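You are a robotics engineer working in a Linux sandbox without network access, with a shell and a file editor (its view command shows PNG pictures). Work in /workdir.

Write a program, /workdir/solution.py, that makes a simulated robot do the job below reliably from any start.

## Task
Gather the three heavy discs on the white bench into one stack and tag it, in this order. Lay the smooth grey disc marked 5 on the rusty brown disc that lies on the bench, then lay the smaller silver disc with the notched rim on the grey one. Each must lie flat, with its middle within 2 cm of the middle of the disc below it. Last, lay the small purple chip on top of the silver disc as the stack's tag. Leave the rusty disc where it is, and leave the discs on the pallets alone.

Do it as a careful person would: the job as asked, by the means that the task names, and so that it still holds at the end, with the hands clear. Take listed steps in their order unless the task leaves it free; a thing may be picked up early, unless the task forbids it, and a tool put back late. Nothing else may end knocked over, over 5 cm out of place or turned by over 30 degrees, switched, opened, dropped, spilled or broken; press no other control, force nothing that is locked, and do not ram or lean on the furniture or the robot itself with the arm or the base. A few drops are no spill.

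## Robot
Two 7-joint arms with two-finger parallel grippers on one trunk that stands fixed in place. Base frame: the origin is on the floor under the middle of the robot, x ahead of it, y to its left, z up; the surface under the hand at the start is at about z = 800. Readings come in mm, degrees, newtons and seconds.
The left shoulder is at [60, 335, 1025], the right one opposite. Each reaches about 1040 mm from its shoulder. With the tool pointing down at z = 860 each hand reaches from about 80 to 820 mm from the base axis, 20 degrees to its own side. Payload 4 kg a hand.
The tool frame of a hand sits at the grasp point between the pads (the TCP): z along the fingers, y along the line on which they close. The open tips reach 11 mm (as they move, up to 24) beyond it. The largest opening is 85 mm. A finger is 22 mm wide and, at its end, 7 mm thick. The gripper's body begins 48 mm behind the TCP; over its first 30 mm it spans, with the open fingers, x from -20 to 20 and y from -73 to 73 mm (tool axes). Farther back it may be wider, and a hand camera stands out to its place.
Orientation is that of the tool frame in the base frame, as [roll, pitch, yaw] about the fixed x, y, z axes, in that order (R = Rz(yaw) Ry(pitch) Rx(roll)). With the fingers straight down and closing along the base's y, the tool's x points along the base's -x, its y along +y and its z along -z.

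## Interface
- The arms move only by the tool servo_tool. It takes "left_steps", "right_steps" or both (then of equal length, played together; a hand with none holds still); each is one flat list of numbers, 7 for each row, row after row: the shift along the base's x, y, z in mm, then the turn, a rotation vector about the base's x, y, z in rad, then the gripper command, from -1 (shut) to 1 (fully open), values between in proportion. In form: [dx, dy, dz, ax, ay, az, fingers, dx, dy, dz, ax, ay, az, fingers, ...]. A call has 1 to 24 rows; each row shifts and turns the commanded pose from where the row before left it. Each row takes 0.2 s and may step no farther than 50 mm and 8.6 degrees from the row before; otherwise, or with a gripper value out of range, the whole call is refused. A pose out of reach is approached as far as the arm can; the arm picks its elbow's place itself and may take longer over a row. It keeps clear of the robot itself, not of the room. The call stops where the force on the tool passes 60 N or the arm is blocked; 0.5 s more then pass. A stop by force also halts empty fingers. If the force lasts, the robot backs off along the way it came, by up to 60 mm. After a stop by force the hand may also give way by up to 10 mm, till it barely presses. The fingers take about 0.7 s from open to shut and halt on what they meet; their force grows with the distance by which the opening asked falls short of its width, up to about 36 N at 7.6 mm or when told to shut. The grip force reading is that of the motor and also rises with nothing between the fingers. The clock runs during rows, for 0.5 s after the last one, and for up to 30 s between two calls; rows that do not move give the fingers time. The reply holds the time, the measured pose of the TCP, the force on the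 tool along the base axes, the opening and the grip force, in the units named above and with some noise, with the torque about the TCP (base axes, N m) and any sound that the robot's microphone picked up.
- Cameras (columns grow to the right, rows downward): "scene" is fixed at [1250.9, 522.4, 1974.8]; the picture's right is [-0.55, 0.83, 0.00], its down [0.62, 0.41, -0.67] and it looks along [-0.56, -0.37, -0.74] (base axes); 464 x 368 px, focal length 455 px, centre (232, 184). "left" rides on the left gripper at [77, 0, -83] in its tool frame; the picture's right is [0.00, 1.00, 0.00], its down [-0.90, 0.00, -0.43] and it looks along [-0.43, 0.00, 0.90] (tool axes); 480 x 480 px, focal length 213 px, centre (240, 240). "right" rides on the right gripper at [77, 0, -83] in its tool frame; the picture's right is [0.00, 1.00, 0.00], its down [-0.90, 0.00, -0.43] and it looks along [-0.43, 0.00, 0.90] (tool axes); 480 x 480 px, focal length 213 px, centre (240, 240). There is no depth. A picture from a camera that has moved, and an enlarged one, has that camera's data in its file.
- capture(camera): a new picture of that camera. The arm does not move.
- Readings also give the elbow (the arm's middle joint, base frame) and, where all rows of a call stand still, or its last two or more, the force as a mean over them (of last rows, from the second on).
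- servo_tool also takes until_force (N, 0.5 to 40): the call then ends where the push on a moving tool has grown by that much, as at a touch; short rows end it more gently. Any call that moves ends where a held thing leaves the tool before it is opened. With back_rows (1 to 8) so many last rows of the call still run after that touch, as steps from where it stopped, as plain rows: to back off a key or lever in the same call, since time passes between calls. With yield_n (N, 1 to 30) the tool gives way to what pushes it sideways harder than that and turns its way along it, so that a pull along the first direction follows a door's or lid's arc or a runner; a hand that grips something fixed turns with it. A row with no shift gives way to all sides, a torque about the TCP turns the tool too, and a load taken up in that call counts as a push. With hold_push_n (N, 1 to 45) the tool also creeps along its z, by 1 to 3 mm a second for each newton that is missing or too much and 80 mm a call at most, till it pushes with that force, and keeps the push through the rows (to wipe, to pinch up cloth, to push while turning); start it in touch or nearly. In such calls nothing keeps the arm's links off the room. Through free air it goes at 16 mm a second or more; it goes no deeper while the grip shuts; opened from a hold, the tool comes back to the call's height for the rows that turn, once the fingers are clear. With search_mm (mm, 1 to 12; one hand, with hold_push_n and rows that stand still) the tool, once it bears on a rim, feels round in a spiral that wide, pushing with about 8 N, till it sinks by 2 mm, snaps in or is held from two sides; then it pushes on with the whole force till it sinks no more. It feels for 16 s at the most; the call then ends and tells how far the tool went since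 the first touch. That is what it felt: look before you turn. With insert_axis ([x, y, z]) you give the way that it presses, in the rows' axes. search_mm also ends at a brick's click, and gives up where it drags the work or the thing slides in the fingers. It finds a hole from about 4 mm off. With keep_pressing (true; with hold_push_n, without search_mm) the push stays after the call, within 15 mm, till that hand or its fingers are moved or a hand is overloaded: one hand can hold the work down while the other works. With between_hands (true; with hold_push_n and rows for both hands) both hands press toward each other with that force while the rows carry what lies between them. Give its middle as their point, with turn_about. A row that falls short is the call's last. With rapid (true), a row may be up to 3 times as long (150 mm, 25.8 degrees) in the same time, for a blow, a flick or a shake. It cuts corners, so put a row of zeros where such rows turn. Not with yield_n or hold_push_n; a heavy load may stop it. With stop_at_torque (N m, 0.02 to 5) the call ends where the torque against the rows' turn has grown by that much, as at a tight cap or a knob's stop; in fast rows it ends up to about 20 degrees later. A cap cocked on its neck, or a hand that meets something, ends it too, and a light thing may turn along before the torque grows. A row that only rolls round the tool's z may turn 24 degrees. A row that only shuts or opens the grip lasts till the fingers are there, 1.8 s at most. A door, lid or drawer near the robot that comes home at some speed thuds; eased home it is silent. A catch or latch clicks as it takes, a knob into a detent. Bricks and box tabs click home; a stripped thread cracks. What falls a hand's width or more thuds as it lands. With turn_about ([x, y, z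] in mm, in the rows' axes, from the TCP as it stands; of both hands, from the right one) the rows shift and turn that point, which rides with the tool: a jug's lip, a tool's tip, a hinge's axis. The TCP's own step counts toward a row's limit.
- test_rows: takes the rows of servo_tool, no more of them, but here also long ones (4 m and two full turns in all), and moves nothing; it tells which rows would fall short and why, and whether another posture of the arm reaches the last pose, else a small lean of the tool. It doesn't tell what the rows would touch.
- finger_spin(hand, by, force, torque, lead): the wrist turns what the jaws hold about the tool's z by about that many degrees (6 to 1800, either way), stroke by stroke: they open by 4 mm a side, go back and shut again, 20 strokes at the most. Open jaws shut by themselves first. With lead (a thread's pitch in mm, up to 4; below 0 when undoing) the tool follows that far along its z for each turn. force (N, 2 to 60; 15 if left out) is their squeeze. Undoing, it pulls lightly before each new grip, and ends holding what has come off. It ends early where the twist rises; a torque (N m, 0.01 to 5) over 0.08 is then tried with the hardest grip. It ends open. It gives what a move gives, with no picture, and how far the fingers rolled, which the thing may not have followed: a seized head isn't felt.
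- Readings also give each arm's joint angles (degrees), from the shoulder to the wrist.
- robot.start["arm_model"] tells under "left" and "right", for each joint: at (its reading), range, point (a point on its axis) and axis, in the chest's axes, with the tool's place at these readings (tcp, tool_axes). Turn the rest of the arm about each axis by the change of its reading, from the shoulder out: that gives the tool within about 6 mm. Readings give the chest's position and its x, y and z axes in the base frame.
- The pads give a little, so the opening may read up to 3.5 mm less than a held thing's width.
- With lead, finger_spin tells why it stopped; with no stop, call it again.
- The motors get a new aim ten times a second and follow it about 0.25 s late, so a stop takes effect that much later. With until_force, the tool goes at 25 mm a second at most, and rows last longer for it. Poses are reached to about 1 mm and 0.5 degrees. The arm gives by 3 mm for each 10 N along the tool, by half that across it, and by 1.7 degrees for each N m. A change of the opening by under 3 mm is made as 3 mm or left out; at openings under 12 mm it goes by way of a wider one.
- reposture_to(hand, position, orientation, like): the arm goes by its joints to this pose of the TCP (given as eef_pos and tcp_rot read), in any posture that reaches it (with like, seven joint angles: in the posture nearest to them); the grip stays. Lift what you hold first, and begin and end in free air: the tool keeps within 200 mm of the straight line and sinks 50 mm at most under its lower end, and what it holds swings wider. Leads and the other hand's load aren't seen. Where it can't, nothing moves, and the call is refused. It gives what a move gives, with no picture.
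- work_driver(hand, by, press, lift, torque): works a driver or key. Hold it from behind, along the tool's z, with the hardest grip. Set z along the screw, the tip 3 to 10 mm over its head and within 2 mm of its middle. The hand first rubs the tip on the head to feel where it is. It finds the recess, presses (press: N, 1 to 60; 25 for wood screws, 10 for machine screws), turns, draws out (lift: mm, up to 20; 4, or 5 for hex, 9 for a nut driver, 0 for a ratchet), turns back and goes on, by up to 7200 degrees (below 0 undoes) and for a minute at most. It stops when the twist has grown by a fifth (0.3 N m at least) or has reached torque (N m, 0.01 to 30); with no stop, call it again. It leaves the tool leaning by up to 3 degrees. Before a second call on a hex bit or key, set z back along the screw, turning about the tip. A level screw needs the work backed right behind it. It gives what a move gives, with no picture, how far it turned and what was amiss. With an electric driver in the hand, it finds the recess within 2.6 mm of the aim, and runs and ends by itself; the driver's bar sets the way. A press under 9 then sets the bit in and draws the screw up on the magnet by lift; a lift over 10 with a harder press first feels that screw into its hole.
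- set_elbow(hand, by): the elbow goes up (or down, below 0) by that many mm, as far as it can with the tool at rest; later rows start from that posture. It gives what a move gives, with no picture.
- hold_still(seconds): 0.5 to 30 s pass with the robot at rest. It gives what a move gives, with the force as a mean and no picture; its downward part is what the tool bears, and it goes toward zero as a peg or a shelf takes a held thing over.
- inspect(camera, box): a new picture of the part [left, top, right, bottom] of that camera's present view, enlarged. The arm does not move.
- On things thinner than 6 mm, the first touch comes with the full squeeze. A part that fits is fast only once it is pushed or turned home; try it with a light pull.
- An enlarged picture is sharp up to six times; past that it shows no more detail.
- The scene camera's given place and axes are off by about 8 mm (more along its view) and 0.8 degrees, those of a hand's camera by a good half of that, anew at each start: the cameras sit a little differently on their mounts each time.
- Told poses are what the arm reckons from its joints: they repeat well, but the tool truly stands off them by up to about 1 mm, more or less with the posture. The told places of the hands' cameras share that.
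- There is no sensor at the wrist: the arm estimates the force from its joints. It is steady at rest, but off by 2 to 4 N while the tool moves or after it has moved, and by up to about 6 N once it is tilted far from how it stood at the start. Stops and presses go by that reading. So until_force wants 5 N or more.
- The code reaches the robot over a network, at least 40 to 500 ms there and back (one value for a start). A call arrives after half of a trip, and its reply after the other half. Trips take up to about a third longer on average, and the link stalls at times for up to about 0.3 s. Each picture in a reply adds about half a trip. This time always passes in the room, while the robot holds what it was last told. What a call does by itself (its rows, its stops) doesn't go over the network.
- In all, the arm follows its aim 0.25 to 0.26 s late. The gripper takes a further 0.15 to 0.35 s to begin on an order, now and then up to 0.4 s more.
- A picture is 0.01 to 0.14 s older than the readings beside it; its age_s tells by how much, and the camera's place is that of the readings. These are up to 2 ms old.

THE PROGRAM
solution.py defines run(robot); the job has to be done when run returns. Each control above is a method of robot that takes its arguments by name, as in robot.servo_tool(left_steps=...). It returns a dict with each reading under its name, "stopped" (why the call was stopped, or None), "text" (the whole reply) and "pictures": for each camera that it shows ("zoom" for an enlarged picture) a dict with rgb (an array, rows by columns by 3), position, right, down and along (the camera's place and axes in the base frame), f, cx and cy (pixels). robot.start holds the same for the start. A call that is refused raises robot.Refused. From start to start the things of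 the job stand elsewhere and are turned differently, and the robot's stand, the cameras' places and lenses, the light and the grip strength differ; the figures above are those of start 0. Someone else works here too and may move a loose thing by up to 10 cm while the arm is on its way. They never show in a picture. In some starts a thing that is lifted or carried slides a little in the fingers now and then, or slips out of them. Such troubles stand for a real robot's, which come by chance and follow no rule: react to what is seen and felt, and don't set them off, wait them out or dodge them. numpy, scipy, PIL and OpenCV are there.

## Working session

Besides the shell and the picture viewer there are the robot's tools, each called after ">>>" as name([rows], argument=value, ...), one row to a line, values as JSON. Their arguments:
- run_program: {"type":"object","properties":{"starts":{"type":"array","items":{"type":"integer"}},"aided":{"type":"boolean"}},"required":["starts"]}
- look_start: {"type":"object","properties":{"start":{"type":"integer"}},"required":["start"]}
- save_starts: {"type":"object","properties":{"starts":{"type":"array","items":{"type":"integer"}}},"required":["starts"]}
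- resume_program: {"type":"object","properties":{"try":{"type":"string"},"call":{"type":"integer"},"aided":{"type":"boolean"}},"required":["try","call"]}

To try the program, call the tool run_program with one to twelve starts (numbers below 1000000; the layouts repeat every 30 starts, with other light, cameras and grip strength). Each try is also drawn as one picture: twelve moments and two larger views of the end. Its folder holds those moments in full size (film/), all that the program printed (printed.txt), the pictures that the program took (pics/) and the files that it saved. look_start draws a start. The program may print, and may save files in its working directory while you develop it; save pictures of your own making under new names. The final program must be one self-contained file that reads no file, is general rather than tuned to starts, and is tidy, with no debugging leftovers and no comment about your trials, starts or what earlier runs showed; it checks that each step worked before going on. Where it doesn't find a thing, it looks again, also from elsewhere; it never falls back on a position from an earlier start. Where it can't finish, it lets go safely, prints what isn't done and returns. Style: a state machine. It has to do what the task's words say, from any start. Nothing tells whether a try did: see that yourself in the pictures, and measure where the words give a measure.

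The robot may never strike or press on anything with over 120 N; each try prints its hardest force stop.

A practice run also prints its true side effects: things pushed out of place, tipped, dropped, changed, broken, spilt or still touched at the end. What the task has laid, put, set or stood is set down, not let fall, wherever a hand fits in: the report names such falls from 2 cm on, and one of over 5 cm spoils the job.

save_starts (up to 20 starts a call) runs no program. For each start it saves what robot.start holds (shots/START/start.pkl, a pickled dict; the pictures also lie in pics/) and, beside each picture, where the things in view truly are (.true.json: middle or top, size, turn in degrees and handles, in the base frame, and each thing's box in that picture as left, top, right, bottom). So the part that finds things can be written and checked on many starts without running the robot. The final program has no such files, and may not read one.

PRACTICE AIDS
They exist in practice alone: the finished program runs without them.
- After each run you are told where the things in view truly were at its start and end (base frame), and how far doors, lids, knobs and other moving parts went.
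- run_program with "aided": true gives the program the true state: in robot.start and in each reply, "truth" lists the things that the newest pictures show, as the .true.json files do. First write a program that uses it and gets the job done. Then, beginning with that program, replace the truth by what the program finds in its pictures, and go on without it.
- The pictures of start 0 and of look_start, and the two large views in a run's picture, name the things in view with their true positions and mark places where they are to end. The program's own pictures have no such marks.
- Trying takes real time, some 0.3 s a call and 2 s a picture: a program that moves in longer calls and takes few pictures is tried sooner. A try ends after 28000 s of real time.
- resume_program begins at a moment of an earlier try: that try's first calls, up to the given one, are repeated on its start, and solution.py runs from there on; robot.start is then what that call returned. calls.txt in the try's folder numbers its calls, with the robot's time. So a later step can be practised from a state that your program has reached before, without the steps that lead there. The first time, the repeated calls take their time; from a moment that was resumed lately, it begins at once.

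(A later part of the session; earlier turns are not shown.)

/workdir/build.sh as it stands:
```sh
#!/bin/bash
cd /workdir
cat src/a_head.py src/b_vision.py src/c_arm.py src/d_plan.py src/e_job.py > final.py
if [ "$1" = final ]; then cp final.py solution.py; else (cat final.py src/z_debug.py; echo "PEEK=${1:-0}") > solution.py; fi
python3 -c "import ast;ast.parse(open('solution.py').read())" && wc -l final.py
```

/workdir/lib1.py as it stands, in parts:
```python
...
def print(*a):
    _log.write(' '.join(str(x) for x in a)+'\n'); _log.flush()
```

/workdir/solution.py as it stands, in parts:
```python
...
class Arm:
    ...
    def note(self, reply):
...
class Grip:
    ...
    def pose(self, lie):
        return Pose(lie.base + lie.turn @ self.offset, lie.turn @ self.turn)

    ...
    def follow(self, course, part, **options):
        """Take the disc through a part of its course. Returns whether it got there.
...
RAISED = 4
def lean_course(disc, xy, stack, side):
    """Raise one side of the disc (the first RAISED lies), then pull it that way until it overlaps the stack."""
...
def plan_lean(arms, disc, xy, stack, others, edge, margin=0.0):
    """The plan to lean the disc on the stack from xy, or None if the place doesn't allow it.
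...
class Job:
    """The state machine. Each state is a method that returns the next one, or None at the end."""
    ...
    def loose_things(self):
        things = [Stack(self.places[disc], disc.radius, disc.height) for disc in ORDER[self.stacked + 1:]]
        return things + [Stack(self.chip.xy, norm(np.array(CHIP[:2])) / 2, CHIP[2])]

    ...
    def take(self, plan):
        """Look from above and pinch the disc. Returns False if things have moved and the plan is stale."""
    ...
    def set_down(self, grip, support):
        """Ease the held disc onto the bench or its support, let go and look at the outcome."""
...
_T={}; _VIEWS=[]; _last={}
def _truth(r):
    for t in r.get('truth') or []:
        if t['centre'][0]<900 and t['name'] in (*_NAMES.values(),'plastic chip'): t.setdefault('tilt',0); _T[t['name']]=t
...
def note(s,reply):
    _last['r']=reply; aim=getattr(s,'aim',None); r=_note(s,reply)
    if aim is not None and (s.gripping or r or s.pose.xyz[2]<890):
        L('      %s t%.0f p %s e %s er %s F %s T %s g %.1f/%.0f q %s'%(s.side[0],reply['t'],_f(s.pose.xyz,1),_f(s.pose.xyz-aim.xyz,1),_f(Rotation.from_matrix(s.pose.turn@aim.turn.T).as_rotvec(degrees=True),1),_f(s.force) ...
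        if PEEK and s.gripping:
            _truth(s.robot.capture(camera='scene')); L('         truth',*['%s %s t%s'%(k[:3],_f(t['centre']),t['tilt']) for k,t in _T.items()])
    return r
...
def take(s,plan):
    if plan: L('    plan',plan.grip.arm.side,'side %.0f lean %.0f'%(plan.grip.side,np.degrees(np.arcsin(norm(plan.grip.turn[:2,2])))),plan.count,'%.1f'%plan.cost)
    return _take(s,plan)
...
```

```bash
cd /workdir && cut -c1-190 runs/033_start129251/log.txt | awk '/^STAGE/{f=1} f' | sed -n 1,130p
```

```text
STAGE 1 t48 rust 522,165 grey 608,-113 silv 537,-371
    plan left side 150 lean 0 20 -0.3
    look 12 left 555,-83,912 q 21,68,-74,46,63,94,55 | ste 608,-112,809 t0 | rus 521,164,809 t0 | tur 533,-369,808 t0 | pla 649,432,801 t0
      saw grey 0.94 608,-111 err 0.4,1.1,0.0
      l t64 p 556.6,-80.9,849.7 e 0.3,-0.1,0.4 er -0.2,0.1,0.1 F 0,0,2 T 0.1,0.1,-0.2 g 85.3/0 q 19,72,-74,52,66,89,52 
      l t66 p 556.5,-80.6,816.9 e 0.2,0.2,-0.4 er -0.2,0.1,0.1 F 1,1,3 T 0.1,0.2,-0.2 g 85.3/0 q 18,74,-72,54,67,85,51 
      l t68 p 556.2,-80.8,817.4 e -0.3,-0.2,0.5 er 0.1,-0.2,-0.4 F -1,1,3 T -0.2,-0.3,-0.3 g 70.7/23 q 18,74,-72,54,67,85,51 
      l t72 p 434.8,-19.9,817.9 e 5.9,-0.4,0.6 er -0.2,-0.8,0.8 F 10,-3,2 T 0.1,-0.6,-0.1 g 70.5/22 q 8,67,-75,90,67,76,28 
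      l t74 p 432.4,-19.5,818.0 e 6.7,0.8,0.7 er -0.1,-0.8,0.9 F 13,-2,2 T 0.6,0.3,-0.2 g 70.5/22 q 8,66,-75,90,66,76,27 
      l t75 p 432.1,-19.4,818.0 e 6.4,0.9,0.7 er -0.1,-0.8,0.9 F 12,-2,2 T 0.7,0.4,-0.1 g 70.5/22 q 8,66,-75,90,66,76,27 
      l t76 p 432.1,-19.2,818.1 e -0.7,-0.6,0.8 er -0.2,-0.6,0.7 F 1,-3,2 T 0.1,-0.5,0.5 g 70.5/22 q 8,67,-75,90,67,76,27 
      l t78 p 432.1,-18.5,816.9 e -0.7,0.1,-0.4 er 0.3,0.1,0.2 F 0,-0,1 T 0.2,0.1,-0.1 g 85.3/0 q 8,67,-75,89,66,77,28 
    look 13 left 432,-18,912 q 8,60,-80,83,59,85,33 | ste 484,-49,809 t0 | rus 521,164,809 t0 | tur 533,-369,808 t0 | pla 649,432,801 t0
      saw grey 0.89 485,-48 err 0.8,0.8,0.0
STAGE 1 t81 rust 522,165 grey 485,-48 silv 537,-371
LEAN 1 t81 rust 522,165 grey 485,-48 silv 537,-371
    plan right side 99 lean 0 8 1.9
    look 14 right 475,12,911 q 6,64,-83,77,63,90,107 | ste 484,-49,809 t0 | rus 521,164,809 t0 | tur 533,-369,808 t0 | pla 649,432,801 t0
      saw rust 0.81 519,162 err -2.0,-1.6,0.0
      saw grey 0.87 486,-50 err 1.7,-0.8,0.0
      r t94 p 477.0,9.9,849.1 e 0.4,0.2,-0.2 er -0.0,0.1,0.2 F -1,1,-1 T -0.1,-0.2,0.1 g 85.3/0 q 6,68,-80,82,67,84,105 
      r t97 p 476.4,10.1,817.9 e -0.2,0.4,0.6 er -0.0,0.1,-0.3 F -2,1,1 T -0.0,-0.3,0.1 g 85.3/0 q 6,70,-78,83,69,81,103 
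      r t99 p 476.3,10.4,818.4 e -0.1,0.3,0.5 er -0.2,-0.0,-0.3 F -3,2,4 T -0.7,-0.5,-0.2 g 71.2/23 q 6,70,-78,83,69,81,103 
      r t102 p 475.1,2.5,844.4 e -2.3,-1.4,-7.6 er -0.0,0.4,0.4 F -2,2,-23 T 0.2,-0.0,-0.2 g 71.2/22 q -2,70,-83,88,67,77,106 
      r t103 p 476.7,2.4,845.0 e -3.1,-2.9,-8.4 er 0.0,0.7,-0.0 F -4,3,-26 T -0.1,-0.1,-0.4 g 71.2/22 q -2,70,-83,87,67,77,106 
      r t104 p 476.7,3.5,841.2 e 8.1,-57.7,-10.8 er -0.9,0.6,-0.0 F -1,5,-22 T -0.6,-0.2,0.1 g 71.5/22 q -1,70,-82,86,67,77,106 stopped in row 2 (right hand): the force on the tool changed b
      r t105 p 476.6,3.5,841.1 e -0.1,0.0,-0.1 er 0.0,0.0,0.0 F -1,5,-23 T -0.6,-0.2,0.1 g 71.5/23 q -1,70,-82,86,67,77,106 
      r t108 p 476.1,6.2,826.8 e 0.2,0.2,9.5 er 1.1,0.1,-0.1 F -3,2,-6 T -0.2,0.2,0.1 g 71.5/23 q 4,69,-78,84,68,80,104 
      r t110 p 476.1,6.2,826.9 e 0.2,0.2,9.6 er 1.0,0.2,-0.1 F -0,0,-0 T 0.1,0.0,0.1 g 85.3/0 q 5,69,-78,84,68,80,104 
    look 15 right 477,5,925 q 4,62,-83,78,61,89,108 | ste 485,-53,809 t0 | rus 521,164,809 t0 | tur 533,-369,808 t0 | pla 649,432,801 t0
      saw rust 0.90 519,162 err -2.0,-1.7,0.0
      saw grey 0.87 486,-53 err 1.0,-0.5,0.0
STAGE 1 t113 rust 519,162 grey 486,-53 silv 537,-371
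LEAN 1 t113 rust 519,162 grey 486,-53 silv 537,-371
    plan right side 100 lean 0 8 1.7
    look 16 right 476,7,912 q 5,62,-82,78,62,88,109 | ste 485,-53,809 t0 | rus 521,164,809 t0 | tur 533,-369,808 t0 | pla 649,432,801 t0
      saw rust 0.81 519,162 err -2.2,-1.9,0.0
      saw grey 0.91 486,-53 err 1.0,-0.5,0.0
      r t119 p 475.5,5.4,849.8 e -0.3,-0.4,0.5 er -0.3,0.1,0.1 F -0,1,2 T -0.2,-0.1,0.0 g 85.3/0 q 5,68,-79,82,66,83,106 
      r t121 p 476.1,5.6,817.1 e 0.3,-0.2,-0.2 er 0.2,0.3,-0.4 F -0,1,-1 T -0.2,-0.0,0.0 g 85.3/0 q 5,70,-77,84,68,80,105 
      r t123 p 475.6,6.6,817.6 e -0.5,1.0,0.5 er -0.3,-0.2,-0.2 F -2,3,1 T -0.8,-0.2,-0.3 g 71.2/23 q 5,70,-77,84,68,80,104 
      r t126 p 474.7,-1.7,845.4 e -2.1,-1.6,-6.9 er 0.1,0.6,0.5 F -1,3,-26 T 0.4,0.2,-0.2 g 71.2/22 q -2,69,-82,88,66,76,108 
      r t127 p 476.4,-1.3,845.1 e -2.6,-2.9,-7.9 er -0.2,0.9,-0.0 F -4,2,-25 T 0.0,0.0,-0.4 g 71.2/22 q -2,69,-82,87,66,76,108 
      r t129 p 475.8,3.7,838.9 e 9.4,-57.2,-13.4 er -1.4,0.7,0.0 F -2,3,-22 T -0.2,-0.0,0.0 g 71.5/23 q -0,70,-82,86,66,77,107 stopped in row 3 (right hand): the force on the tool changed by
      r t131 p 477.6,2.2,843.9 e 1.8,-1.5,5.0 er 0.2,-0.3,-0.2 F -4,-3,-8 T 0.3,-0.3,0.0 g 64.0/1 q -1,69,-82,86,66,77,107 
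      r t134 p 476.8,4.8,842.5 e 1.0,1.1,3.6 er 0.5,-0.4,-0.2 F -1,2,-0 T -0.1,-0.0,0.1 g 79.3/0 q -0,69,-82,86,66,77,107 
    look 17 right 480,-6,940 q -2,62,-87,81,59,85,111 | ste 486,-51,809 t0 | rus 521,164,809 t0 | tur 533,-369,808 t0 | pla 649,432,801 t0
      saw rust 0.90 519,162 err -1.8,-1.7,0.0
      saw grey 0.92 487,-52 err 1.3,-1.1,0.0
STAGE 1 t137 rust 519,162 grey 487,-52 silv 537,-371
LEAN 1 t137 rust 519,162 grey 487,-52 silv 537,-371
    plan right side 100 lean 0 8 1.8
    look 18 right 477,8,912 q 6,62,-81,78,61,88,109 | ste 486,-51,809 t0 | rus 521,164,809 t0 | tur 533,-369,808 t0 | pla 649,432,801 t0
      saw rust 0.81 519,163 err -1.8,-1.3,0.0
      saw grey 0.88 487,-52 err 1.2,-0.6,0.0
      r t143 p 477.4,7.4,849.2 e 0.6,-0.2,-0.1 er -0.1,-0.0,0.4 F -2,0,-1 T -0.0,-0.2,0.0 g 85.3/0 q 6,67,-79,82,66,83,107 
      r t146 p 476.4,7.5,816.8 e -0.4,-0.1,-0.5 er -0.1,-0.0,-0.1 F -1,2,0 T -0.3,-0.2,0.1 g 85.3/0 q 6,70,-76,84,68,80,105 
      r t148 p 476.1,8.0,817.3 e -0.3,0.5,0.5 er -0.1,-0.0,-0.3 F -2,4,1 T -0.3,-0.3,-0.0 g 71.2/22 q 6,69,-76,84,68,80,105 
      r t151 p 477.7,-1.0,847.2 e -0.1,-2.7,-5.1 er -0.1,0.6,-0.1 F -1,-1,-24 T -0.2,0.2,-0.3 g 71.2/23 q -2,69,-82,87,65,76,108 
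      r t152 p 478.2,1.3,847.8 e 0.3,-3.1,-4.5 er -0.1,0.7,-0.1 F -2,-2,-25 T -0.4,0.0,-0.3 g 71.2/22 q -2,69,-82,87,65,76,108 
      r t154 p 475.0,27.9,844.0 e 7.8,-33.4,-8.3 er -0.8,0.3,-0.0 F -2,-1,3 T -0.5,-0.3,-0.0 g 27.6/4 q 3,69,-81,84,66,77,107 stopped in row 5 (right hand): the force on the tool changed by 
      r t155 p 473.9,27.0,842.5 e -1.1,-0.9,-1.5 er 0.2,0.0,0.1 F -2,1,-0 T -0.1,-0.2,0.1 g 0.0/18 q 2,70,-81,84,66,77,107 
    look 19 right 475,14,935 q 1,62,-86,79,59,85,111 | ste 483,-25,809 t0 | rus 521,164,809 t0 | tur 533,-369,808 t0 | pla 649,432,801 t0
      saw rust 0.78 519,162 err -1.6,-1.5,0.0
      saw grey 0.92 484,-25 err 1.2,-0.4,0.0
STAGE 1 t159 rust 519,162 grey 484,-25 silv 537,-371
    plan left side 270 lean 0 20 -0.3
    look 20 left 484,-84,912 q 18,66,-79,63,64,92,101 | ste 483,-25,809 t0 | rus 521,164,809 t0 | tur 533,-369,808 t0 | pla 649,432,801 t0
      saw grey 0.92 484,-24 err 0.9,0.9,0.0
      l t173 p 483.7,-84.8,849.4 e -0.2,-0.6,0.1 er -0.2,-0.1,-0.3 F -0,-0,1 T 0.1,-0.1,-0.1 g 85.3/0 q 17,70,-78,68,67,86,99 
      l t175 p 484.7,-84.3,817.7 e 0.8,-0.1,0.4 er 0.3,0.0,0.2 F -0,1,3 T -0.1,0.1,-0.1 g 85.3/0 q 17,73,-77,69,69,84,97 
      l t177 p 483.8,-84.9,818.4 e -0.9,-0.6,0.7 er 0.1,0.2,0.7 F 0,-2,5 T 0.1,0.2,0.3 g 70.7/22 q 17,73,-76,69,69,85,97 
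      l t182 p 485.1,-105.2,816.4 e 4.0,11.2,-0.9 er 0.8,-0.0,-0.4 F -1,14,5 T 0.3,-0.0,-0.2 g 70.5/21 q 20,74,-76,64,69,85,99 
      l t183 p 483.3,-112.8,816.6 e 6.0,11.8,-1.6 er 0.7,-0.1,-0.6 F 4,12,4 T 0.5,0.2,-0.2 g 70.5/22 q 21,74,-75,63,69,86,99 
      l t184 p 483.4,-112.9,816.6 e 6.1,11.7,-1.6 er 0.8,-0.1,-0.6 F 3,11,2 T 0.6,0.1,0.0 g 70.5/22 q 21,74,-75,63,69,86,99 
      l t186 p 483.3,-112.9,816.6 e -0.8,-0.2,-0.7 er 0.6,-0.0,-0.7 F -1,-5,1 T 0.1,0.0,-0.1 g 70.5/22 q 21,74,-76,63,70,86,99 
      l t189 p 483.4,-112.9,816.5 e -0.7,-0.2,-0.8 er 0.7,-0.0,-0.6 F -0,0,1 T 0.0,0.1,-0.1 g 85.3/0 q 21,74,-76,63,70,86,99 
    look 21 left 484,-112,910 q 22,67,-79,57,65,94,103 | ste 485,-53,809 t0 | rus 521,164,809 t0 | tur 533,-369,808 t0 | pla 649,432,801 t0
      saw grey 0.89 486,-52 err 1.0,1.0,0.0
STAGE 1 t192 rust 519,162 grey 486,-52 silv 537,-371
LEAN 1 t192 rust 519,162 grey 486,-52 silv 537,-371
    plan right side 100 lean 0 8 1.7
    look 22 right 476,8,913 q 6,64,-84,77,63,90,108 | ste 485,-53,809 t0 | rus 521,164,809 t0 | tur 533,-369,808 t0 | pla 649,432,801 t0
      saw rust 0.80 519,163 err -1.9,-1.1,0.0
      saw grey 0.88 486,-53 err 1.2,0.1,0.0
      r t205 p 476.5,6.0,849.0 e 0.4,-0.4,-0.3 er -0.1,-0.0,0.2 F -1,2,1 T -0.2,-0.2,0.1 g 84.8/0 q 5,69,-81,82,67,84,105 
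      r t207 p 475.8,7.2,817.0 e -0.3,0.8,-0.3 er 0.2,0.1,-0.0 F -0,2,-1 T -0.1,-0.1,0.1 g 84.8/0 q 5,71,-78,84,69,81,104 
      r t210 p 475.8,6.5,817.8 e 0.0,-0.7,0.8 er -0.4,-0.1,-0.5 F -1,0,0 T -0.5,0.0,0.1 g 71.2/22 q 5,71,-78,84,69,81,104 
      r t213 p 477.4,1.2,852.7 e 0.3,0.7,0.4 er 0.4,-0.0,0.4 F -1,3,-1 T -0.4,-0.2,-0.1 g 0.0/18 q -2,70,-86,87,68,78,106 stopped in row 12 (right hand): the held thing left the tool; the co
      r t215 p 477.5,1.2,852.7 e 0.1,0.0,0.0 er -0.1,-0.1,-0.0 F -0,3,-1 T -0.4,-0.1,-0.1 g 0.0/19 q -2,70,-85,88,68,78,106 
    look 23 right 479,-12,947 q -4,63,-91,81,61,87,111 | ste 488,-53,809 t0 | rus 521,164,809 t0 | tur 533,-369,808 t0 | pla 649,432,801 t0
      saw rust 0.90 519,162 err -2.0,-2.2,0.0
      saw grey 0.93 489,-54 err 0.7,-0.9,0.0
STAGE 1 t218 rust 519,162 grey 489,-54 silv 537,-371
LEAN 1 t218 rust 519,162 grey 489,-54 silv 537,-371
    plan right side 100 lean 0 8 1.7
    look 24 right 478,5,912 q 5,64,-84,77,63,90,109 | ste 488,-53,809 t0 | rus 521,164,809 t0 | tur 533,-369,808 t0 | pla 649,432,801 t0
      saw rust 0.81 519,162 err -2.1,-1.8,0.0
      saw grey 0.88 489,-53 err 0.6,-0.4,0.0
      r t226 p 477.5,5.3,849.1 e -0.2,-0.4,-0.2 er 0.1,0.0,0.3 F 0,2,0 T -0.2,-0.1,0.1 g 85.3/0 q 5,69,-81,82,68,85,106 
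      r t229 p 477.5,6.4,817.5 e -0.2,0.7,0.2 er -0.2,-0.0,-0.0 F -1,0,1 T -0.0,-0.2,0.1 g 85.3/0 q 5,71,-79,84,70,82,105 
      r t230 p 477.5,6.0,818.0 e 0.0,-0.4,0.5 er -0.3,-0.1,-0.3 F -2,1,0 T -0.1,-0.2,-0.1 g 71.2/23 q 6,71,-79,83,70,82,105 
      r t234 p 478.5,-1.9,848.4 e -0.3,-1.8,-3.9 er 0.1,0.5,-0.1 F -2,-2,-26 T -0.1,0.2,-0.4 g 70.7/22 q -2,71,-85,87,67,78,107 
      r t237 p 467.6,58.0,848.2 e -0.0,-2.5,-4.1 er 0.0,0.4,0.4 F 0,-1,-25 T -0.1,-0.1,0.1 g 70.7/22 q 6,72,-85,81,69,80,105 
      r t238 p 467.6,58.1,848.1 e -0.0,-2.4,-4.2 er 0.0,0.4,0.4 F -0,-0,-25 T -0.1,-0.1,0.1 g 70.7/21 q 6,72,-85,81,69,80,105 
      r t240 p 466.4,59.4,843.2 e -0.3,0.4,9.8 er 0.6,-0.0,0.1 F -4,2,-5 T -1.1,-0.4,0.1 g 70.7/22 q 8,71,-83,83,71,79,102 
      r t243 p 466.6,59.4,844.9 e -0.1,0.4,11.5 er 0.3,0.6,0.3 F 1,0,-0 T -0.1,0.1,0.1 g 85.3/0 q 8,71,-83,82,70,79,103 
    look 25 right 465,49,939 q 7,63,-88,77,63,87,107 | ste 479,3,820 t6 | rus 521,164,809 t0 | tur 533,-369,808 t0 | pla 649,432,801 t0
      saw rust 0.78 520,163 err -1.5,-1.4,0.0
      saw grey 0.90 480,3 err 1.0,-0.7,-0.6
SLIDE 1 t246 rust 520,163 grey 480,3 silv 537,-371
    plan right side -104 lean 0 21 0.2
    look 26 right 463,-67,916 q -11,60,-88,95,61,80,84 | ste 479,3,820 t6 | rus 521,164,809 t0 | tur 533,-369,808 t0 | pla 649,432,801 t0
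      saw grey 0.87 479,3 err -0.7,-1.2,-0.7
      r t251 p 462.5,-59.8,853.7 e -0.4,0.7,0.0 er -0.1,0.1,-0.1 F -1,1,1 T -0.1,-0.1,-0.1 g 85.3/0 q -9,65,-83,98,67,74,80 
      r t253 p 464.4,-57.3,822.2 e 0.7,-0.1,0.3 er -0.1,0.1,-0.1 F -0,0,1 T -0.0,0.0,0.1 g 85.3/0 q -8,67,-80,99,70,71,79 
      r t255 p 464.5,-57.0,822.4 e 0.1,0.3,0.2 er 0.4,-0.1,-0.1 F -0,3,0 T -0.5,-0.0,-0.1 g 70.7/23 q -9,67,-80,100,70,71,79 
      r t257 p 463.1,-57.8,837.8 e -1.0,-2.1,-4.5 er -1.2,0.5,-0.3 F 4,-0,-25 T -0.4,0.5,-0.4 g 70.7/23 q -5,66,-80,95,66,77,80 
      r t258 p 464.2,-56.3,838.6 e -1.0,-2.8,-3.7 er -1.0,0.3,0.1 F -1,-5,-24 T -0.1,-0.1,-0.1 g 70.7/22 q -5,66,-80,95,66,77,81 
      r t263 p 505.9,104.5,840.8 e 0.1,-2.3,3.9 er -0.1,0.2,0.4 F -1,-5,-8 T -0.2,0.1,0.0 g 70.7/23 q 20,72,-76,60,68,87,90 
      r t264 p 505.7,104.6,841.0 e -0.1,-2.2,4.1 er -0.2,0.3,0.3 F -2,-6,-7 T 0.2,-0.0,0.2 g 70.7/22 q 20,72,-76,60,68,87,89 
      r t265 p 505.7,104.6,841.2 e 0.3,-0.1,5.1 er 0.1,0.1,0.2 F -1,-1,-7 T -0.5,-0.0,-0.2 g 70.7/23 q 20,72,-76,60,68,87,89 
      r t267 p 505.5,104.6,841.6 e 0.1,-0.1,5.5 er 0.2,0.3,0.1 F 0,2,0 T -0.3,-0.0,0.1 g 85.3/0 q 20,72,-76,60,67,87,90 
    look 27 right 506,104,936 q 23,66,-78,51,64,97,94 | ste 519,164,828 t0 | rus 521,164,809 t0 | tur 533,-369,808 t0 | pla 649,432,801 t0
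      saw grey 0.94 519,163 err -0.2,-1.4,-1.0
STAGE 2 t270 rust 520,163 grey 519,163 silv 537,-371
    plan right side 105 lean 0 20 -0.2
    look 28 right 523,-318,915 q -39,59,-86,93,59,85,-36 | ste 519,164,828 t0 | rus 521,164,809 t0 | tur 533,-369,808 t0 | pla 649,432,801 t0
      saw silv 0.89 533,-370 err -0.1,-1.2,0.0
      r t282 p 518.6,-316.8,851.7 e 0.1,-0.1,-0.0 er -0.0,-0.0,-0.1 F 1,-0,0 T 0.1,0.1,0.1 g 76.4/0 q -39,64,-82,99,65,79,-40 
```

```bash
cd /workdir && cat slips.py; python3 - <<'E'
import glob,re,numpy as np
rows=[]
for f in sorted(glob.glob('runs/0*/log.txt')):
    n=int(f[5:8])
    if n<17: continue
    t=open(f).read()
    g=[float(m.group(2)) for m in re.finditer(r' g (7[01]\.\d)/(\d+)',t) if float(m.group(2))>10]
    if not g: continue
    rows.append((np.median(g),f[5:-8],len(re.findall(r'^LEAN 1',t,re.M)),len(re.findall(r'^SLIDE 1',t,re.M)),len(re.findall(r'^LEAN 2',t,re.M)),len(re.findall(r'^SLIDE 2',t,re.M)),len(re.findall('left the tool',t))))
rows.sort()
import itertools
for k,grp in itertools.groupby(rows,key=lambda r:round(r[0])):
    print(k,' '.join('%s:%d%d%d%d/%d'%(r[1].replace('_start','_'),*r[2:]) for r in grp))
E
```

```text
import sys,glob,re
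rows=[]
for pat in sys.argv[1:]:
  for d in sorted(glob.glob(f'runs/{pat}*')):
    txt=open(d+'/log.txt').read(); blocks=re.split(r'\n(?=[A-Z])',txt); out=[]
    g=sorted(int(m[1]) for m in re.finditer(r'g (?:6\d|7[01])\.\d/(\d\d+)',txt)); 
    for b in blocks:
        n=b.split()[0]
        if n in('LEAN','SLIDE','LAY_CHIP') and re.search(r'g \d+\.\d/[1-9]\d',b):
            lost=bool(re.search(r'g 0\.0/|held thi',b)); bump='force on the tool changed' in b and n!='LAY_CHIP'
            out.append({'LEAN':'L','SLIDE':'S','LAY_CHIP':'c'}[n]+('!' if lost else '?' if bump else ''))
    rows.append((g[len(g)//2],d[5:].replace('start',''),' '.join(out)))
for r in sorted(rows): print(*r)
20 025_350:1111/0 025_354:1111/1
21 018_1:0000/5 020_1:1111/0 020_46:1111/0 025_347:2121/2
22 017_1:0000/2 019_1:0000/0 028_356:3122/0 033_129251:5111/1
23 021_72:1111/0 025_356:1111/0
26 025_357:1111/0 020_21:1111/0 021_73:1111/0 025_359:2111/0
27 020_23:1111/0 021_71:1111/1
29 021_68:1111/2 025_355:3111/1 025_358:1121/1
31 021_66:1112/3
32 021_60:1111/0 025_352:1111/0
33 021_64:1211/2
35 021_70:1111/2 025_349:1111/0 027_349:11113/0 028_344:1122/0 028_349:1122/0
36 025_344:1111/0
37 021_62:1211/1 021_67:1111/0 021_75:1111/0
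38 025_348:1111/0 027_348:1112/0
39 020_39:1111/0
40 020_35:1111/0
42 021_63:1111/0
```

```bash
cd /workdir && cat > ln.py <<'E'
import glob,re,sys,numpy as np
rows=[]
for f in sorted(glob.glob('runs/0*/log.txt')):
    n=int(f[5:8])
    if n<int(sys.argv[1]): continue
    t=open(f).read()
    g=[float(m.group(2)) for m in re.finditer(r' g (7[01]\.\d)/(\d+)',t) if float(m.group(2))>10]
    if not g: continue
    for b in re.split(r'\n(?=[A-Z])',t):
        if not b.startswith(sys.argv[2]): continue
        pl=re.search(r'plan (\w)\w+ side (\S+) lean (\d+) \d+ (\S+)',b)
        L=re.findall(r' t(\d+) p (\S+) e (\S+) er (\S+) F (\S+) T (\S+) g ([\d.]+)/(\d+) q (\S+) ?(.*)',b)
        H=[l for l in L if int(l[7])>0]
        if not pl or len(H)<3: continue
        z=lambda s:float(s.split(',')[2])
        rows.append((np.median(g),f[5:-8].replace('_start','_'),pl[1],pl[2],pl[3],pl[4],'rise %.0f'%(max(z(l[1]) for l in H)-z(H[0][1])),'Fz %.0f'%min(z(l[4]) for l in H),'ez_end %.1f'%z(H[-1][2]),'gaps',' '.join(l[6] for l in H),'STOP' if any(l[9] for l in H) else ''))
for r in sorted(rows,key=lambda r:r[:2]): print(*r)
E
python3 ln.py 20 'LEAN 1'
```

```text
20.0 025_350 l 80 0 0.0 rise 28 Fz -28 ez_end 7.4 gaps 70.4 70.4 70.4 70.4 70.4 70.4 70.4 
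20.0 025_354 r 78 0 1.0 rise 32 Fz -28 ez_end 10.3 gaps 70.8 70.8 70.8 70.8 70.8 
21.0 020_1 l -60 0 2.4 rise 47 Fz -30 ez_end 7.2 gaps 71.1 71.1 71.1 71.1 71.1 71.1 
21.0 020_46 l 61 10 9.2 rise 34 Fz -26 ez_end 7.8 gaps 71.2 71.2 70.8 70.8 70.8 70.8 
21.0 025_347 l 70 0 2.5 rise 29 Fz 0 ez_end 0.0 gaps 70.4 28.8 0.0 STOP
21.0 025_347 l 70 0 2.5 rise 26 Fz -24 ez_end 9.4 gaps 70.8 70.4 70.4 70.4 70.4 70.4 70.4 
22.0 028_356 r 93 0 0.7 rise 32 Fz -27 ez_end -1.6 gaps 71.2 71.2 0.0 
22.0 028_356 r 94 0 0.9 rise 30 Fz -28 ez_end 9.8 gaps 71.2 71.2 71.2 71.2 71.2 71.2 STOP
22.0 028_356 r 93 0 0.9 rise 31 Fz -28 ez_end 6.9 gaps 70.8 70.8 70.8 70.8 70.8 
22.0 033_129251 r 99 0 1.9 rise 27 Fz -26 ez_end 9.5 gaps 71.2 71.2 71.2 71.5 71.5 71.5 STOP
22.0 033_129251 r 100 0 1.7 rise 28 Fz -26 ez_end 5.0 gaps 71.2 71.2 71.2 71.5 64.0 STOP
22.0 033_129251 r 100 0 1.8 rise 30 Fz -25 ez_end -1.5 gaps 71.2 71.2 71.2 27.6 0.0 STOP
22.0 033_129251 r 100 0 1.7 rise 35 Fz -1 ez_end 0.0 gaps 71.2 0.0 0.0 STOP
22.0 033_129251 r 100 0 1.7 rise 30 Fz -26 ez_end 9.8 gaps 71.2 70.7 70.7 70.7 70.7 
23.0 021_72 r 96 0 2.1 rise 38 Fz -29 ez_end 5.6 gaps 71.2 71.2 71.2 71.2 71.2 
23.0 025_356 r 93 0 0.8 rise 31 Fz -28 ez_end 9.1 gaps 71.2 71.2 71.2 71.2 71.2 
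25.5 025_357 l 57 0 0.9 rise 32 Fz -27 ez_end 4.8 gaps 70.5 70.5 70.5 70.8 70.8 70.8 70.5 
26.0 020_21 l 83 0 4.9 rise 31 Fz -27 ez_end 8.7 gaps 71.6 71.2 71.2 71.2 71.2 
26.0 021_73 r 117 0 3.3 rise 38 Fz -28 ez_end 6.0 gaps 71.1 71.1 71.1 71.1 71.1 71.1 
26.0 025_359 r 99 0 0.5 rise 30 Fz -29 ez_end -9.9 gaps 71.0 71.0 71.0 0.0 
26.0 025_359 r 70 0 0.4 rise 26 Fz -27 ez_end 5.4 gaps 70.7 70.7 70.7 70.7 70.7 70.7 
27.0 020_23 r 96 0 6.5 rise 36 Fz -29 ez_end 4.9 gaps 71.1 71.1 71.1 71.1 71.1 71.1 
27.0 021_71 r 98 0 1.6 rise 30 Fz -27 ez_end 5.9 gaps 71.0 71.0 71.0 71.0 71.0 71.0 
29.0 021_68 r 94 0 0.7 rise 31 Fz -30 ez_end 3.7 gaps 71.2 70.8 70.8 70.8 70.8 70.8 
29.0 025_355 r 112 0 1.2 rise 39 Fz -28 ez_end -1.9 gaps 70.4 70.4 0.0 
29.0 025_355 r 113 0 1.1 rise 42 Fz 0 ez_end 0.2 gaps 70.7 42.5 0.0 STOP
29.0 025_355 r 113 0 1.0 rise 39 Fz -29 ez_end 5.7 gaps 70.7 70.7 70.7 70.7 70.7 70.7 
29.0 025_358 l 78 0 6.1 rise 29 Fz -27 ez_end 3.0 gaps 70.8 70.8 70.8 70.8 70.8 70.8 70.8 
31.0 021_66 r 87 0 0.7 rise 41 Fz -31 ez_end 7.4 gaps 71.3 71.3 0.0 STOP
32.0 021_60 r 78 0 0.7 rise 30 Fz -32 ez_end 4.3 gaps 70.7 70.7 70.7 70.7 70.7 
32.0 025_352 r 97 0 1.3 rise 38 Fz -29 ez_end 5.2 gaps 71.2 71.2 71.2 71.2 71.2 71.2 
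33.0 021_64 l 73 0 3.6 rise 40 Fz -30 ez_end 7.1 gaps 71.3 71.3 0.0 
35.0 021_70 r 87 0 1.2 rise 29 Fz -26 ez_end 4.5 gaps 70.8 70.4 70.4 70.4 70.4 
35.0 025_349 l 58 0 0.5 rise 32 Fz -28 ez_end 5.0 gaps 71.2 70.7 70.7 70.7 70.7 70.7 
35.0 027_349 l 58 0 0.5 rise 32 Fz -30 ez_end 5.1 gaps 71.5 70.7 71.2 71.2 70.7 
35.0 028_344 r 85 0 0.6 rise 30 Fz -30 ez_end 4.2 gaps 71.0 71.0 71.0 71.0 71.0 71.0 
35.0 028_349 l 58 0 0.5 rise 30 Fz -28 ez_end 5.2 gaps 70.7 70.7 70.7 70.7 70.7 
36.0 025_344 r 84 0 0.6 rise 31 Fz -29 ez_end 4.4 gaps 71.0 71.0 71.0 71.0 71.0 71.0 
37.0 021_62 r 93 0 0.5 rise 31 Fz -33 ez_end 3.5 gaps 71.3 71.3 71.3 71.3 71.3 
37.0 021_67 r 75 0 0.4 rise 26 Fz -31 ez_end 2.4 gaps 71.4 71.4 71.4 71.4 71.4 71.4 
37.0 021_75 r 98 0 2.5 rise 31 Fz -30 ez_end 3.8 gaps 70.9 70.9 71.3 71.3 70.9 
38.0 025_348 r 104 0 2.0 rise 47 Fz -31 ez_end 5.6 gaps 70.9 70.5 70.5 70.5 70.9 
38.0 027_348 r 96 0 2.0 rise 37 Fz -29 ez_end 4.8 gaps 71.2 71.2 71.2 71.2 71.2 
39.0 020_39 r 104 0 7.6 rise 46 Fz -31 ez_end 3.5 gaps 70.3 70.3 70.3 70.3 70.3 70.3 
40.0 020_35 r 100 0 8.4 rise 42 Fz -27 ez_end 3.6 gaps 71.2 70.8 70.8 70.8 70.8 70.8 70.8 
42.0 021_63 l 72 0 5.1 rise 28 Fz -27 ez_end 2.2 gaps 71.2 71.2 70.8 71.2 71.2 71.2 71.2 
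```

```bash
cd /workdir && ./build.sh 0 && cat >> solution.py <<'E'

def _exp(self):
    for stride,wait,pull in ((6,0,0),(6,4,0),(15,0,0),(15,4,0),(30,0,0),(6,8,0)):
        plan = plan_lean(self.arms, self.disc, self.places[self.disc], self.stack, self.loose_things(), self.edge)
        if not self.take(plan): continue
        arm=plan.grip.arm; z0=arm.pose.xyz[2]; t0=_last['r']['t']
        course = lean_course(self.disc, self.places[self.disc], self.stack, plan.grip.side)
        plan.grip.follow(course, slice(RAISED) if stride<10 else slice(RAISED-1,RAISED), stride=stride)
        _truth(arm.robot.capture(camera='scene')); a=dict(_T['steel disc'])
        if wait: arm.note(arm.robot.hold_still(seconds=wait))
        _truth(arm.robot.capture(camera='scene')); b=dict(_T['steel disc'])
        t1=_last['r']['t']
        self.set_down(plan.grip, None)
        L('EXP',stride,wait,'z0 %.1f'%z0,'dt %.1f'%(t1-t0),a['centre'],a['tilt'],b['centre'],b['tilt'])
    return None
_exp.__name__='lean'
Job.lean=_exp
E
```

```text
1130 final.py
```

>>> run_program(starts=[350], aided=true)

```text
start 350: the program ran to its end; ended at 244 s after 145 calls; force stops 0; side effects: none; picture: runs/034_start350/film.png
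truly, at the start (base frame, mm): steel disc middle [630.0, -43.0, 809.0], turned 177.0 degrees; rusty disc middle [470.0, 204.0, 809.0], turned -59.0 degrees; turned disc middle [464.0, -364.0, 808.0], turned -45.0 degrees; plastic chip middle [489.0, 416.0, 801.0], turned 0.0 degrees
truly, at the end (base frame, mm): steel disc middle [422.0, -3.0, 809.0], turned 174.0 degrees; rusty disc middle [470.0, 204.0, 809.0], turned -59.0 degrees; turned disc middle [464.0, -364.0, 808.0], turned -45.0 degrees; plastic chip middle [489.0, 416.0, 801.0], turned 0.0 degrees; lot card middle [430.0, -630.0, 800.0], its own corners [[389.0, -569.0, 800.0], [395.0, -695.0, 800.0], [471.0, -692.0, 800.0], [465.0, -565.0, 801.0]], 100% lying open; ink pad middle [550.0, -640.0, 808.0], turned 0.0 degrees; demagnetiser switch middle [659.0, -611.0, 839.0], turned to 8.0 degrees (shut 8.0, open -8.0); bore plug middle [480.0, 740.0, 857.0], turned -90.0 degrees; lot card middle [430.0, -790.0, 801.0], its own corners [[394.0, -725.0, 800.0], [390.0, -852.0, 800.0], [466.0, -855.0, 800.0], [470.0, -728.0, 800.0]], 100% lying open; rubber stamp middle [530.0, -800.0, 837.0], turned -90.0 degrees; demagnetiser start key middle [659.0, -764.0, 840.0], slid to -0.0 (shut 0.0, open 4.0)
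truly, parts that move: demagnetiser switch turns from 8 (shut) to -8 (open) degrees: 8 at the start, 8 to 8 on the way, 8 at the end; demagnetiser start key slides from 0 (shut) to 4 (open) mm: -0 at the start, -0 to -0 on the way, -0 at the end
Not done: laying the grey disc on the stack, laying the silver disc on the stack, tagging the stack with the chip.
```

```bash
cd /workdir && awk '/^STAGE/{n++} n>=2' runs/034_start350/log.txt | grep -v -e look -e saw | sed -e 's/ q .*[0-9] / /' | cut -c1-150 | grep -v 'g 8[45]\.[0-9]/0' | head -80
```

```text
STAGE 1 t89 rust 469,206 grey 428,-6 silv 469,-371
    plan left side 79 lean 0 8 0.0
      l t101 p 441.8,51.7,818.1 e 0.1,-1.1,0.8 er -0.2,0.0,-0.0 F -0,-2,1 T 0.1,0.3,-0.1 g 70.8/21 
      l t104 p 440.0,50.0,843.4 e -0.1,2.1,-4.4 er 0.9,-0.4,0.3 F 4,-1,-30 T 0.8,0.0,0.2 g 70.8/20 
      l t105 p 440.7,49.1,844.8 e 0.4,3.4,-3.0 er 0.8,-0.1,0.1 F 1,5,-26 T 0.2,-0.2,-0.0 g 70.8/21 
      l t107 p 440.5,49.1,845.1 e 0.2,3.4,-2.7 er 0.9,-0.1,0.2 F 2,5,-25 T 0.2,-0.1,0.0 g 70.8/21 
      l t109 p 441.1,52.6,822.1 e -0.1,0.9,4.8 er -0.1,-0.2,-0.2 F -2,4,-8 T -0.8,0.0,-0.4 g 70.4/21 
EXP 6 0 z0 818.1 dt 3.9 [428.0, -8.0, 825.0] 9 [428.0, -8.0, 825.0] 9
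    plan left side 79 lean 0 8 0.0
      l t124 p 439.5,52.9,817.6 e 0.2,0.2,0.2 er -0.0,0.0,0.1 F -0,-0,-1 T 0.2,0.1,0.0 g 71.3/21 
      l t126 p 438.8,50.8,844.5 e -0.0,1.7,-3.2 er 0.9,0.0,0.2 F 3,2,-28 T 0.7,-0.1,0.2 g 70.8/20 
      l t131 p 438.9,50.8,844.6 e 0.1,1.7,-3.1 er 0.9,0.1,0.1 F 3,2,-28 T 0.7,-0.1,0.1 g 70.8/20 
      l t133 p 438.9,50.8,844.6 e 0.1,1.7,-3.1 er 0.9,0.1,0.1 F 3,2,-28 T 0.7,-0.1,0.2 g 70.8/20 
      l t135 p 440.0,53.6,822.5 e 0.6,0.2,5.2 er -0.2,0.1,-0.5 F -1,2,-8 T 0.4,0.1,-0.2 g 70.8/20 
EXP 6 4 z0 817.6 dt 7.6 [427.0, -7.0, 824.0] 9 [427.0, -7.0, 824.0] 9
    plan left side 79 lean 0 8 0.0
      l t149 p 439.2,53.5,818.2 e 0.3,-0.9,0.8 er -0.6,-0.4,0.1 F 2,-4,2 T 0.2,0.1,-0.2 g 70.8/21 
      l t151 p 437.8,52.3,843.8 e 0.1,2.7,-3.9 er 0.6,0.2,0.4 F 5,2,-24 T 0.5,-0.1,0.3 g 70.8/20 
      l t152 p 437.4,50.5,845.2 e -0.1,3.6,-2.5 er 0.5,0.1,0.3 F 2,5,-24 T 0.1,-0.1,0.1 g 70.8/20 
      l t153 p 437.4,50.4,845.2 e -0.1,3.5,-2.5 er 0.6,0.1,0.2 F 2,5,-24 T 0.1,-0.1,0.1 g 70.8/20 
      l t156 p 437.7,52.6,826.1 e -0.3,-0.2,8.8 er 0.8,-0.4,-0.2 F -2,-1,2 T 0.3,-0.4,-0.1 g 70.8/20 
EXP 15 0 z0 818.2 dt 2.5 [425.0, -7.0, 822.0] 8 [425.0, -7.0, 822.0] 8
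    plan left side 78 lean 0 8 0.0
      l t170 p 437.1,52.7,818.0 e 0.1,-1.0,0.6 er -0.2,0.0,0.1 F -0,-2,-1 T 0.1,0.2,0.0 g 70.8/21 
      l t172 p 436.9,51.2,841.6 e 0.6,2.3,-6.1 er 0.7,-0.3,0.3 F 2,-3,-26 T 0.4,-0.1,0.1 g 70.8/20 
      l t173 p 436.5,50.6,843.1 e 0.9,4.0,-4.6 er 0.9,-0.6,0.4 F 2,4,-24 T 0.3,-0.2,0.1 g 70.4/20 
      l t178 p 436.5,50.6,843.2 e 0.9,4.0,-4.5 er 0.8,-0.6,0.4 F 1,4,-24 T 0.2,-0.3,0.1 g 70.4/20 
      l t179 p 436.5,50.6,843.2 e 0.9,4.0,-4.5 er 0.8,-0.6,0.4 F 2,4,-24 T 0.2,-0.2,0.1 g 70.4/20 
      l t181 p 437.7,54.5,822.4 e 0.1,1.4,5.1 er 0.3,-0.6,0.0 F 0,3,-6 T 0.4,0.1,-0.1 g 70.8/20 
EXP 15 4 z0 818.0 dt 7.4 [424.0, -7.0, 823.0] 8 [424.0, -7.0, 823.0] 8
    plan left side 78 lean 0 8 0.0
      l t196 p 437.4,54.7,818.7 e 0.1,-1.2,0.8 er -0.3,0.1,-0.0 F -2,-3,1 T 0.5,-0.1,0.1 g 70.8/20 
      l t197 p 436.1,51.9,838.0 e 0.1,1.0,-9.7 er 0.3,-0.5,0.6 F 2,-1,-26 T -0.2,-0.5,0.4 g 70.8/20 
      l t198 p 436.2,51.6,841.0 e 0.4,1.7,-10.3 er 0.6,-0.4,0.4 F 2,-4,-26 T 0.3,-0.2,0.1 g 70.8/20 
      l t200 p 436.1,51.6,841.2 e 0.3,1.7,-10.1 er 0.6,-0.4,0.5 F 2,-4,-26 T 0.3,-0.2,0.1 g 70.8/20 
      l t202 p 436.9,55.0,823.0 e -0.3,1.1,5.7 er 0.4,-0.5,0.2 F -2,3,-4 T -0.1,-0.1,-0.4 g 70.8/20 
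EXP 30 0 z0 818.7 dt 2.3 [423.0, -6.0, 821.0] 7 [423.0, -6.0, 821.0] 7
    plan left side 78 lean 0 8 0.0
      l t217 p 436.2,55.3,818.0 e 0.0,-0.5,0.5 er -0.2,-0.1,0.1 F 1,-4,-0 T 0.2,-0.0,0.0 g 70.8/21 
      l t219 p 435.2,53.5,844.5 e 0.2,2.1,-3.2 er 0.9,-0.1,0.4 F 1,-2,-30 T 0.8,-0.3,0.2 g 70.8/21 
      l t220 p 435.4,52.9,845.3 e 0.6,3.5,-2.4 er 1.0,-0.4,0.2 F 2,3,-28 T 0.6,-0.3,0.1 g 70.8/21 
      l t229 p 435.4,52.8,845.3 e 0.6,3.4,-2.4 er 1.0,-0.4,0.2 F 2,3,-28 T 0.6,-0.3,0.1 g 70.8/20 
      l t231 p 435.4,52.8,845.3 e 0.6,3.4,-2.4 er 1.0,-0.4,0.2 F 2,3,-28 T 0.6,-0.3,0.1 g 70.8/20 
      l t233 p 435.9,56.2,822.2 e -0.3,0.8,4.9 er -0.1,-0.2,-0.4 F -1,3,-11 T -0.6,0.0,0.2 g 70.4/20 
EXP 6 8 z0 818.0 dt 12.6 [422.0, -4.0, 825.0] 9 [422.0, -4.0, 825.0] 9
FINISH 1 t239 rust 469,206 grey 421,-2 silv 469,-371
RECOVER 1 t239 rust 469,206 grey 421,-2 silv 469,-371
```

```bash
cd /workdir && grep -h 'stopped' runs/033_start129251/log.txt runs/028_start356/log.txt runs/025_start355/log.txt runs/025_start347/log.txt runs/025_start359/log.txt| grep -v 'F [-0-9]*,[-0-9]*,[0-9]* T.* g 5[0-9]' | sed -e 's/ er .* F / F /' -e 's/ q [-0-9,]* / /' | cut -c1-260; awk '/^LEAN 1/{f=1} /^SLIDE/{f=0} f' runs/028_start356/log.txt | grep -v -e look -e saw | sed -e 's/ q [-0-9,]* / /' | cut -c1-130 | grep -v 'g 8[45]\.[0-9]/0'
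```

```text
      r t104 p 476.7,3.5,841.2 e 8.1,-57.7,-10.8 F -1,5,-22 T -0.6,-0.2,0.1 g 71.5/22 stopped in row 2 (right hand): the force on the tool changed by as much as was asked; the commanded pose now l
      r t129 p 475.8,3.7,838.9 e 9.4,-57.2,-13.4 F -2,3,-22 T -0.2,-0.0,0.0 g 71.5/23 stopped in row 3 (right hand): the force on the tool changed by as much as was asked; the commanded pose now l
      r t154 p 475.0,27.9,844.0 e 7.8,-33.4,-8.3 F -2,-1,3 T -0.5,-0.3,-0.0 g 27.6/4 stopped in row 5 (right hand): the force on the tool changed by as much as was asked; the commanded pose now l
      r t213 p 477.4,1.2,852.7 e 0.3,0.7,0.4 F -1,3,-1 T -0.4,-0.2,-0.1 g 0.0/18 stopped in row 12 (right hand): the held thing left the tool; the commanded pose is now the measured one
      l t391 p 537.2,193.0,875.8 e -0.2,-1.2,9.8 F 0,-0,3 T -0.0,0.2,-0.0 g 40.0/23 stopped in row 6 (left hand): the force on the tool changed by as much as was asked; the commanded pose now li
      r t102 p 470.5,3.4,850.7 e 0.8,-37.3,-1.6 F -1,1,0 T -0.2,-0.0,-0.0 g 72.0/0 stopped in row 7 (right hand): the force on the tool changed by as much as was asked; the commanded pose now l
      r t160 p 471.5,-16.0,848.0 e 2.8,-52.9,-4.5 F -3,5,-20 T -0.2,-0.3,0.1 g 71.2/23 stopped in row 2 (right hand): the force on the tool changed by as much as was asked; the commanded pose now l
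      l t452 p 533.2,160.5,875.4 e -0.2,0.6,9.4 F -1,-1,4 T 0.1,0.1,-0.0 g 40.0/23 stopped in row 5 (left hand): the force on the tool changed by as much as was asked; the commanded pose now li
      r t111 p 466.4,-3.7,858.5 e 13.4,-34.0,-1.2 F 1,0,2 T -0.3,0.1,0.2 g 71.3/0 stopped in row 8 (right hand): the force on the tool changed by as much as was asked; the commanded pose now l
      r t171 p 482.4,-40.3,859.5 e 0.0,-0.1,-0.2 F 0,1,0 T -0.4,0.2,0.1 g 42.5/2 stopped in row 15 (right hand): the held thing left the tool; the commanded pose is now the measured one
      l t355 p 553.1,163.3,876.0 e 0.2,-0.2,10.0 F 2,0,2 T -0.1,0.1,0.1 g 40.0/28 stopped in row 4 (left hand): the force on the tool changed by as much as was asked; the commanded pose now li
      l t121 p 502.6,21.2,846.8 e 0.4,1.7,-0.9 F -0,0,1 T -0.1,-0.2,0.1 g 28.8/2 stopped in row 10 (left hand): the held thing left the tool; the commanded pose is now the measured one
      r t262 p 499.0,8.3,865.6 e 0.4,-0.2,1.0 F -0,-0,1 T -0.1,0.0,0.1 g 48.4/2 stopped in row 18 (right hand): the held thing left the tool; the commanded pose is now the measured one
      l t368 p 557.1,206.3,875.7 e -0.4,-0.7,9.7 F 0,0,1 T -0.2,0.1,0.1 g 40.0/22 stopped in row 5 (left hand): the force on the tool changed by as much as was asked; the commanded pose now li
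      r t108 p 450.8,4.7,858.4 e 6.3,-38.9,6.2 F 1,1,1 T -0.2,0.2,0.1 g 72.3/0 stopped in row 4 (right hand): the force on the tool changed by as much as was asked; the commanded pose now l
      l t318 p 508.8,177.6,875.7 e -0.2,0.2,9.7 F 0,-0,-0 T 0.1,-0.0,-0.1 g 40.0/26 stopped in row 6 (left hand): the force on the tool changed by as much as was asked; the commanded pose now li
LEAN 1 t84 rust 534,135 grey 475,-81 silv 585,-498
    plan right side 93 lean 0 8 0.7
      r t96 p 472.9,-19.9,817.6 e -0.1,-0.4,0.2 er -0.3,-0.0,-0.1 F -0,-0,0 T 0.1,0.1,0.0 g 71.2/22 
      r t99 p 471.9,-27.2,848.5 e -1.0,-1.1,-3.8 er 0.9,0.1,0.0 F -1,-2,-27 T 0.4,-0.2,-0.0 g 71.2/23 
      r t102 p 470.5,3.4,850.7 e 0.8,-37.3,-1.6 er 0.8,-0.1,0.0 F -1,1,0 T -0.2,-0.0,-0.0 g 72.0/0 stopped in row 7 (right hand): 
      r t103 p 470.6,2.9,849.1 e 0.1,-0.5,-1.6 er -0.1,0.1,-0.1 F -1,1,1 T -0.2,0.0,0.0 g 0.0/18 
STAGE 1 t107 rust 533,132 grey 474,-50 silv 585,-498
    plan left side 270 lean 0 20 -0.3
      l t125 p 474.7,-110.0,817.8 e -0.2,-1.5,0.7 er 0.1,-0.2,0.2 F 1,-7,3 T 0.5,0.2,0.1 g 70.8/23 
      l t130 p 479.4,-134.0,816.5 e 3.5,9.0,-0.8 er 0.7,0.1,0.3 F -0,12,6 T 0.3,0.3,-0.1 g 70.4/21 
      l t131 p 478.0,-139.3,816.6 e 5.6,9.7,-1.5 er 0.7,-0.0,0.0 F 2,11,1 T -0.1,-0.1,-0.1 g 70.4/22 
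      l t132 p 477.9,-139.6,816.6 e 5.5,9.4,-1.5 er 0.8,0.1,-0.0 F 3,11,3 T 0.4,0.2,-0.1 g 70.4/22 
      l t133 p 477.9,-139.6,816.7 e 0.0,-0.2,-0.6 er 0.7,0.1,-0.1 F -0,-4,1 T 0.2,-0.1,0.0 g 70.4/21 
STAGE 1 t138 rust 533,132 grey 479,-77 silv 585,-498
LEAN 1 t138 rust 533,132 grey 479,-77 silv 585,-498
    plan right side 94 lean 0 8 0.9
      r t154 p 473.1,-18.9,817.7 e 1.1,0.1,0.6 er 0.1,-0.2,-0.2 F 3,0,0 T 0.1,-0.0,0.2 g 71.2/23 
      r t157 p 471.7,-27.4,847.7 e -1.6,-2.1,-4.8 er 0.8,0.7,0.2 F -0,-3,-28 T 0.6,0.0,0.1 g 71.2/23 
      r t158 p 473.5,-25.9,847.6 e -1.4,-2.8,-4.9 er 0.6,0.8,-0.2 F -2,-4,-28 T 0.5,0.0,-0.1 g 71.2/23 
      r t160 p 471.5,-16.0,848.0 e 2.8,-52.9,-4.5 er -0.0,0.7,0.0 F -3,5,-20 T -0.2,-0.3,0.1 g 71.2/23 stopped in row 2 (right han
      r t161 p 471.5,-16.0,848.0 e 0.0,0.0,0.0 er 0.0,0.0,0.0 F -3,5,-21 T -0.2,-0.3,0.1 g 71.2/23 
      r t163 p 470.9,-13.9,827.1 e -0.1,-0.9,9.8 er 1.5,0.0,-0.4 F -6,-1,-1 T 0.3,-0.0,0.0 g 71.2/23 
STAGE 1 t168 rust 533,131 grey 475,-74 silv 585,-498
LEAN 1 t168 rust 533,131 grey 475,-74 silv 585,-498
    plan right side 93 lean 0 8 0.9
      r t178 p 472.3,-13.7,817.9 e -0.6,0.4,0.4 er -0.4,0.1,-0.8 F -1,2,1 T -0.9,0.0,-0.7 g 70.8/22 
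      r t181 p 471.8,-21.9,848.4 e -0.4,-1.9,-3.9 er 1.1,0.6,-0.0 F -2,-1,-28 T 0.2,-0.0,-0.4 g 70.8/23 
      r t184 p 468.9,34.6,848.7 e -0.2,-2.6,-3.6 er 0.6,0.4,0.4 F -1,-4,-26 T 0.2,-0.1,0.0 g 70.8/22 
      r t186 p 468.9,34.7,848.7 e -0.2,-2.5,-3.6 er 0.5,0.4,0.4 F -1,-4,-26 T 0.2,-0.1,0.0 g 70.8/23 
      r t187 p 467.1,37.1,840.3 e -1.0,1.2,6.9 er 0.1,-0.1,0.2 F -2,0,-9 T -0.1,0.1,-0.1 g 70.8/22 
```

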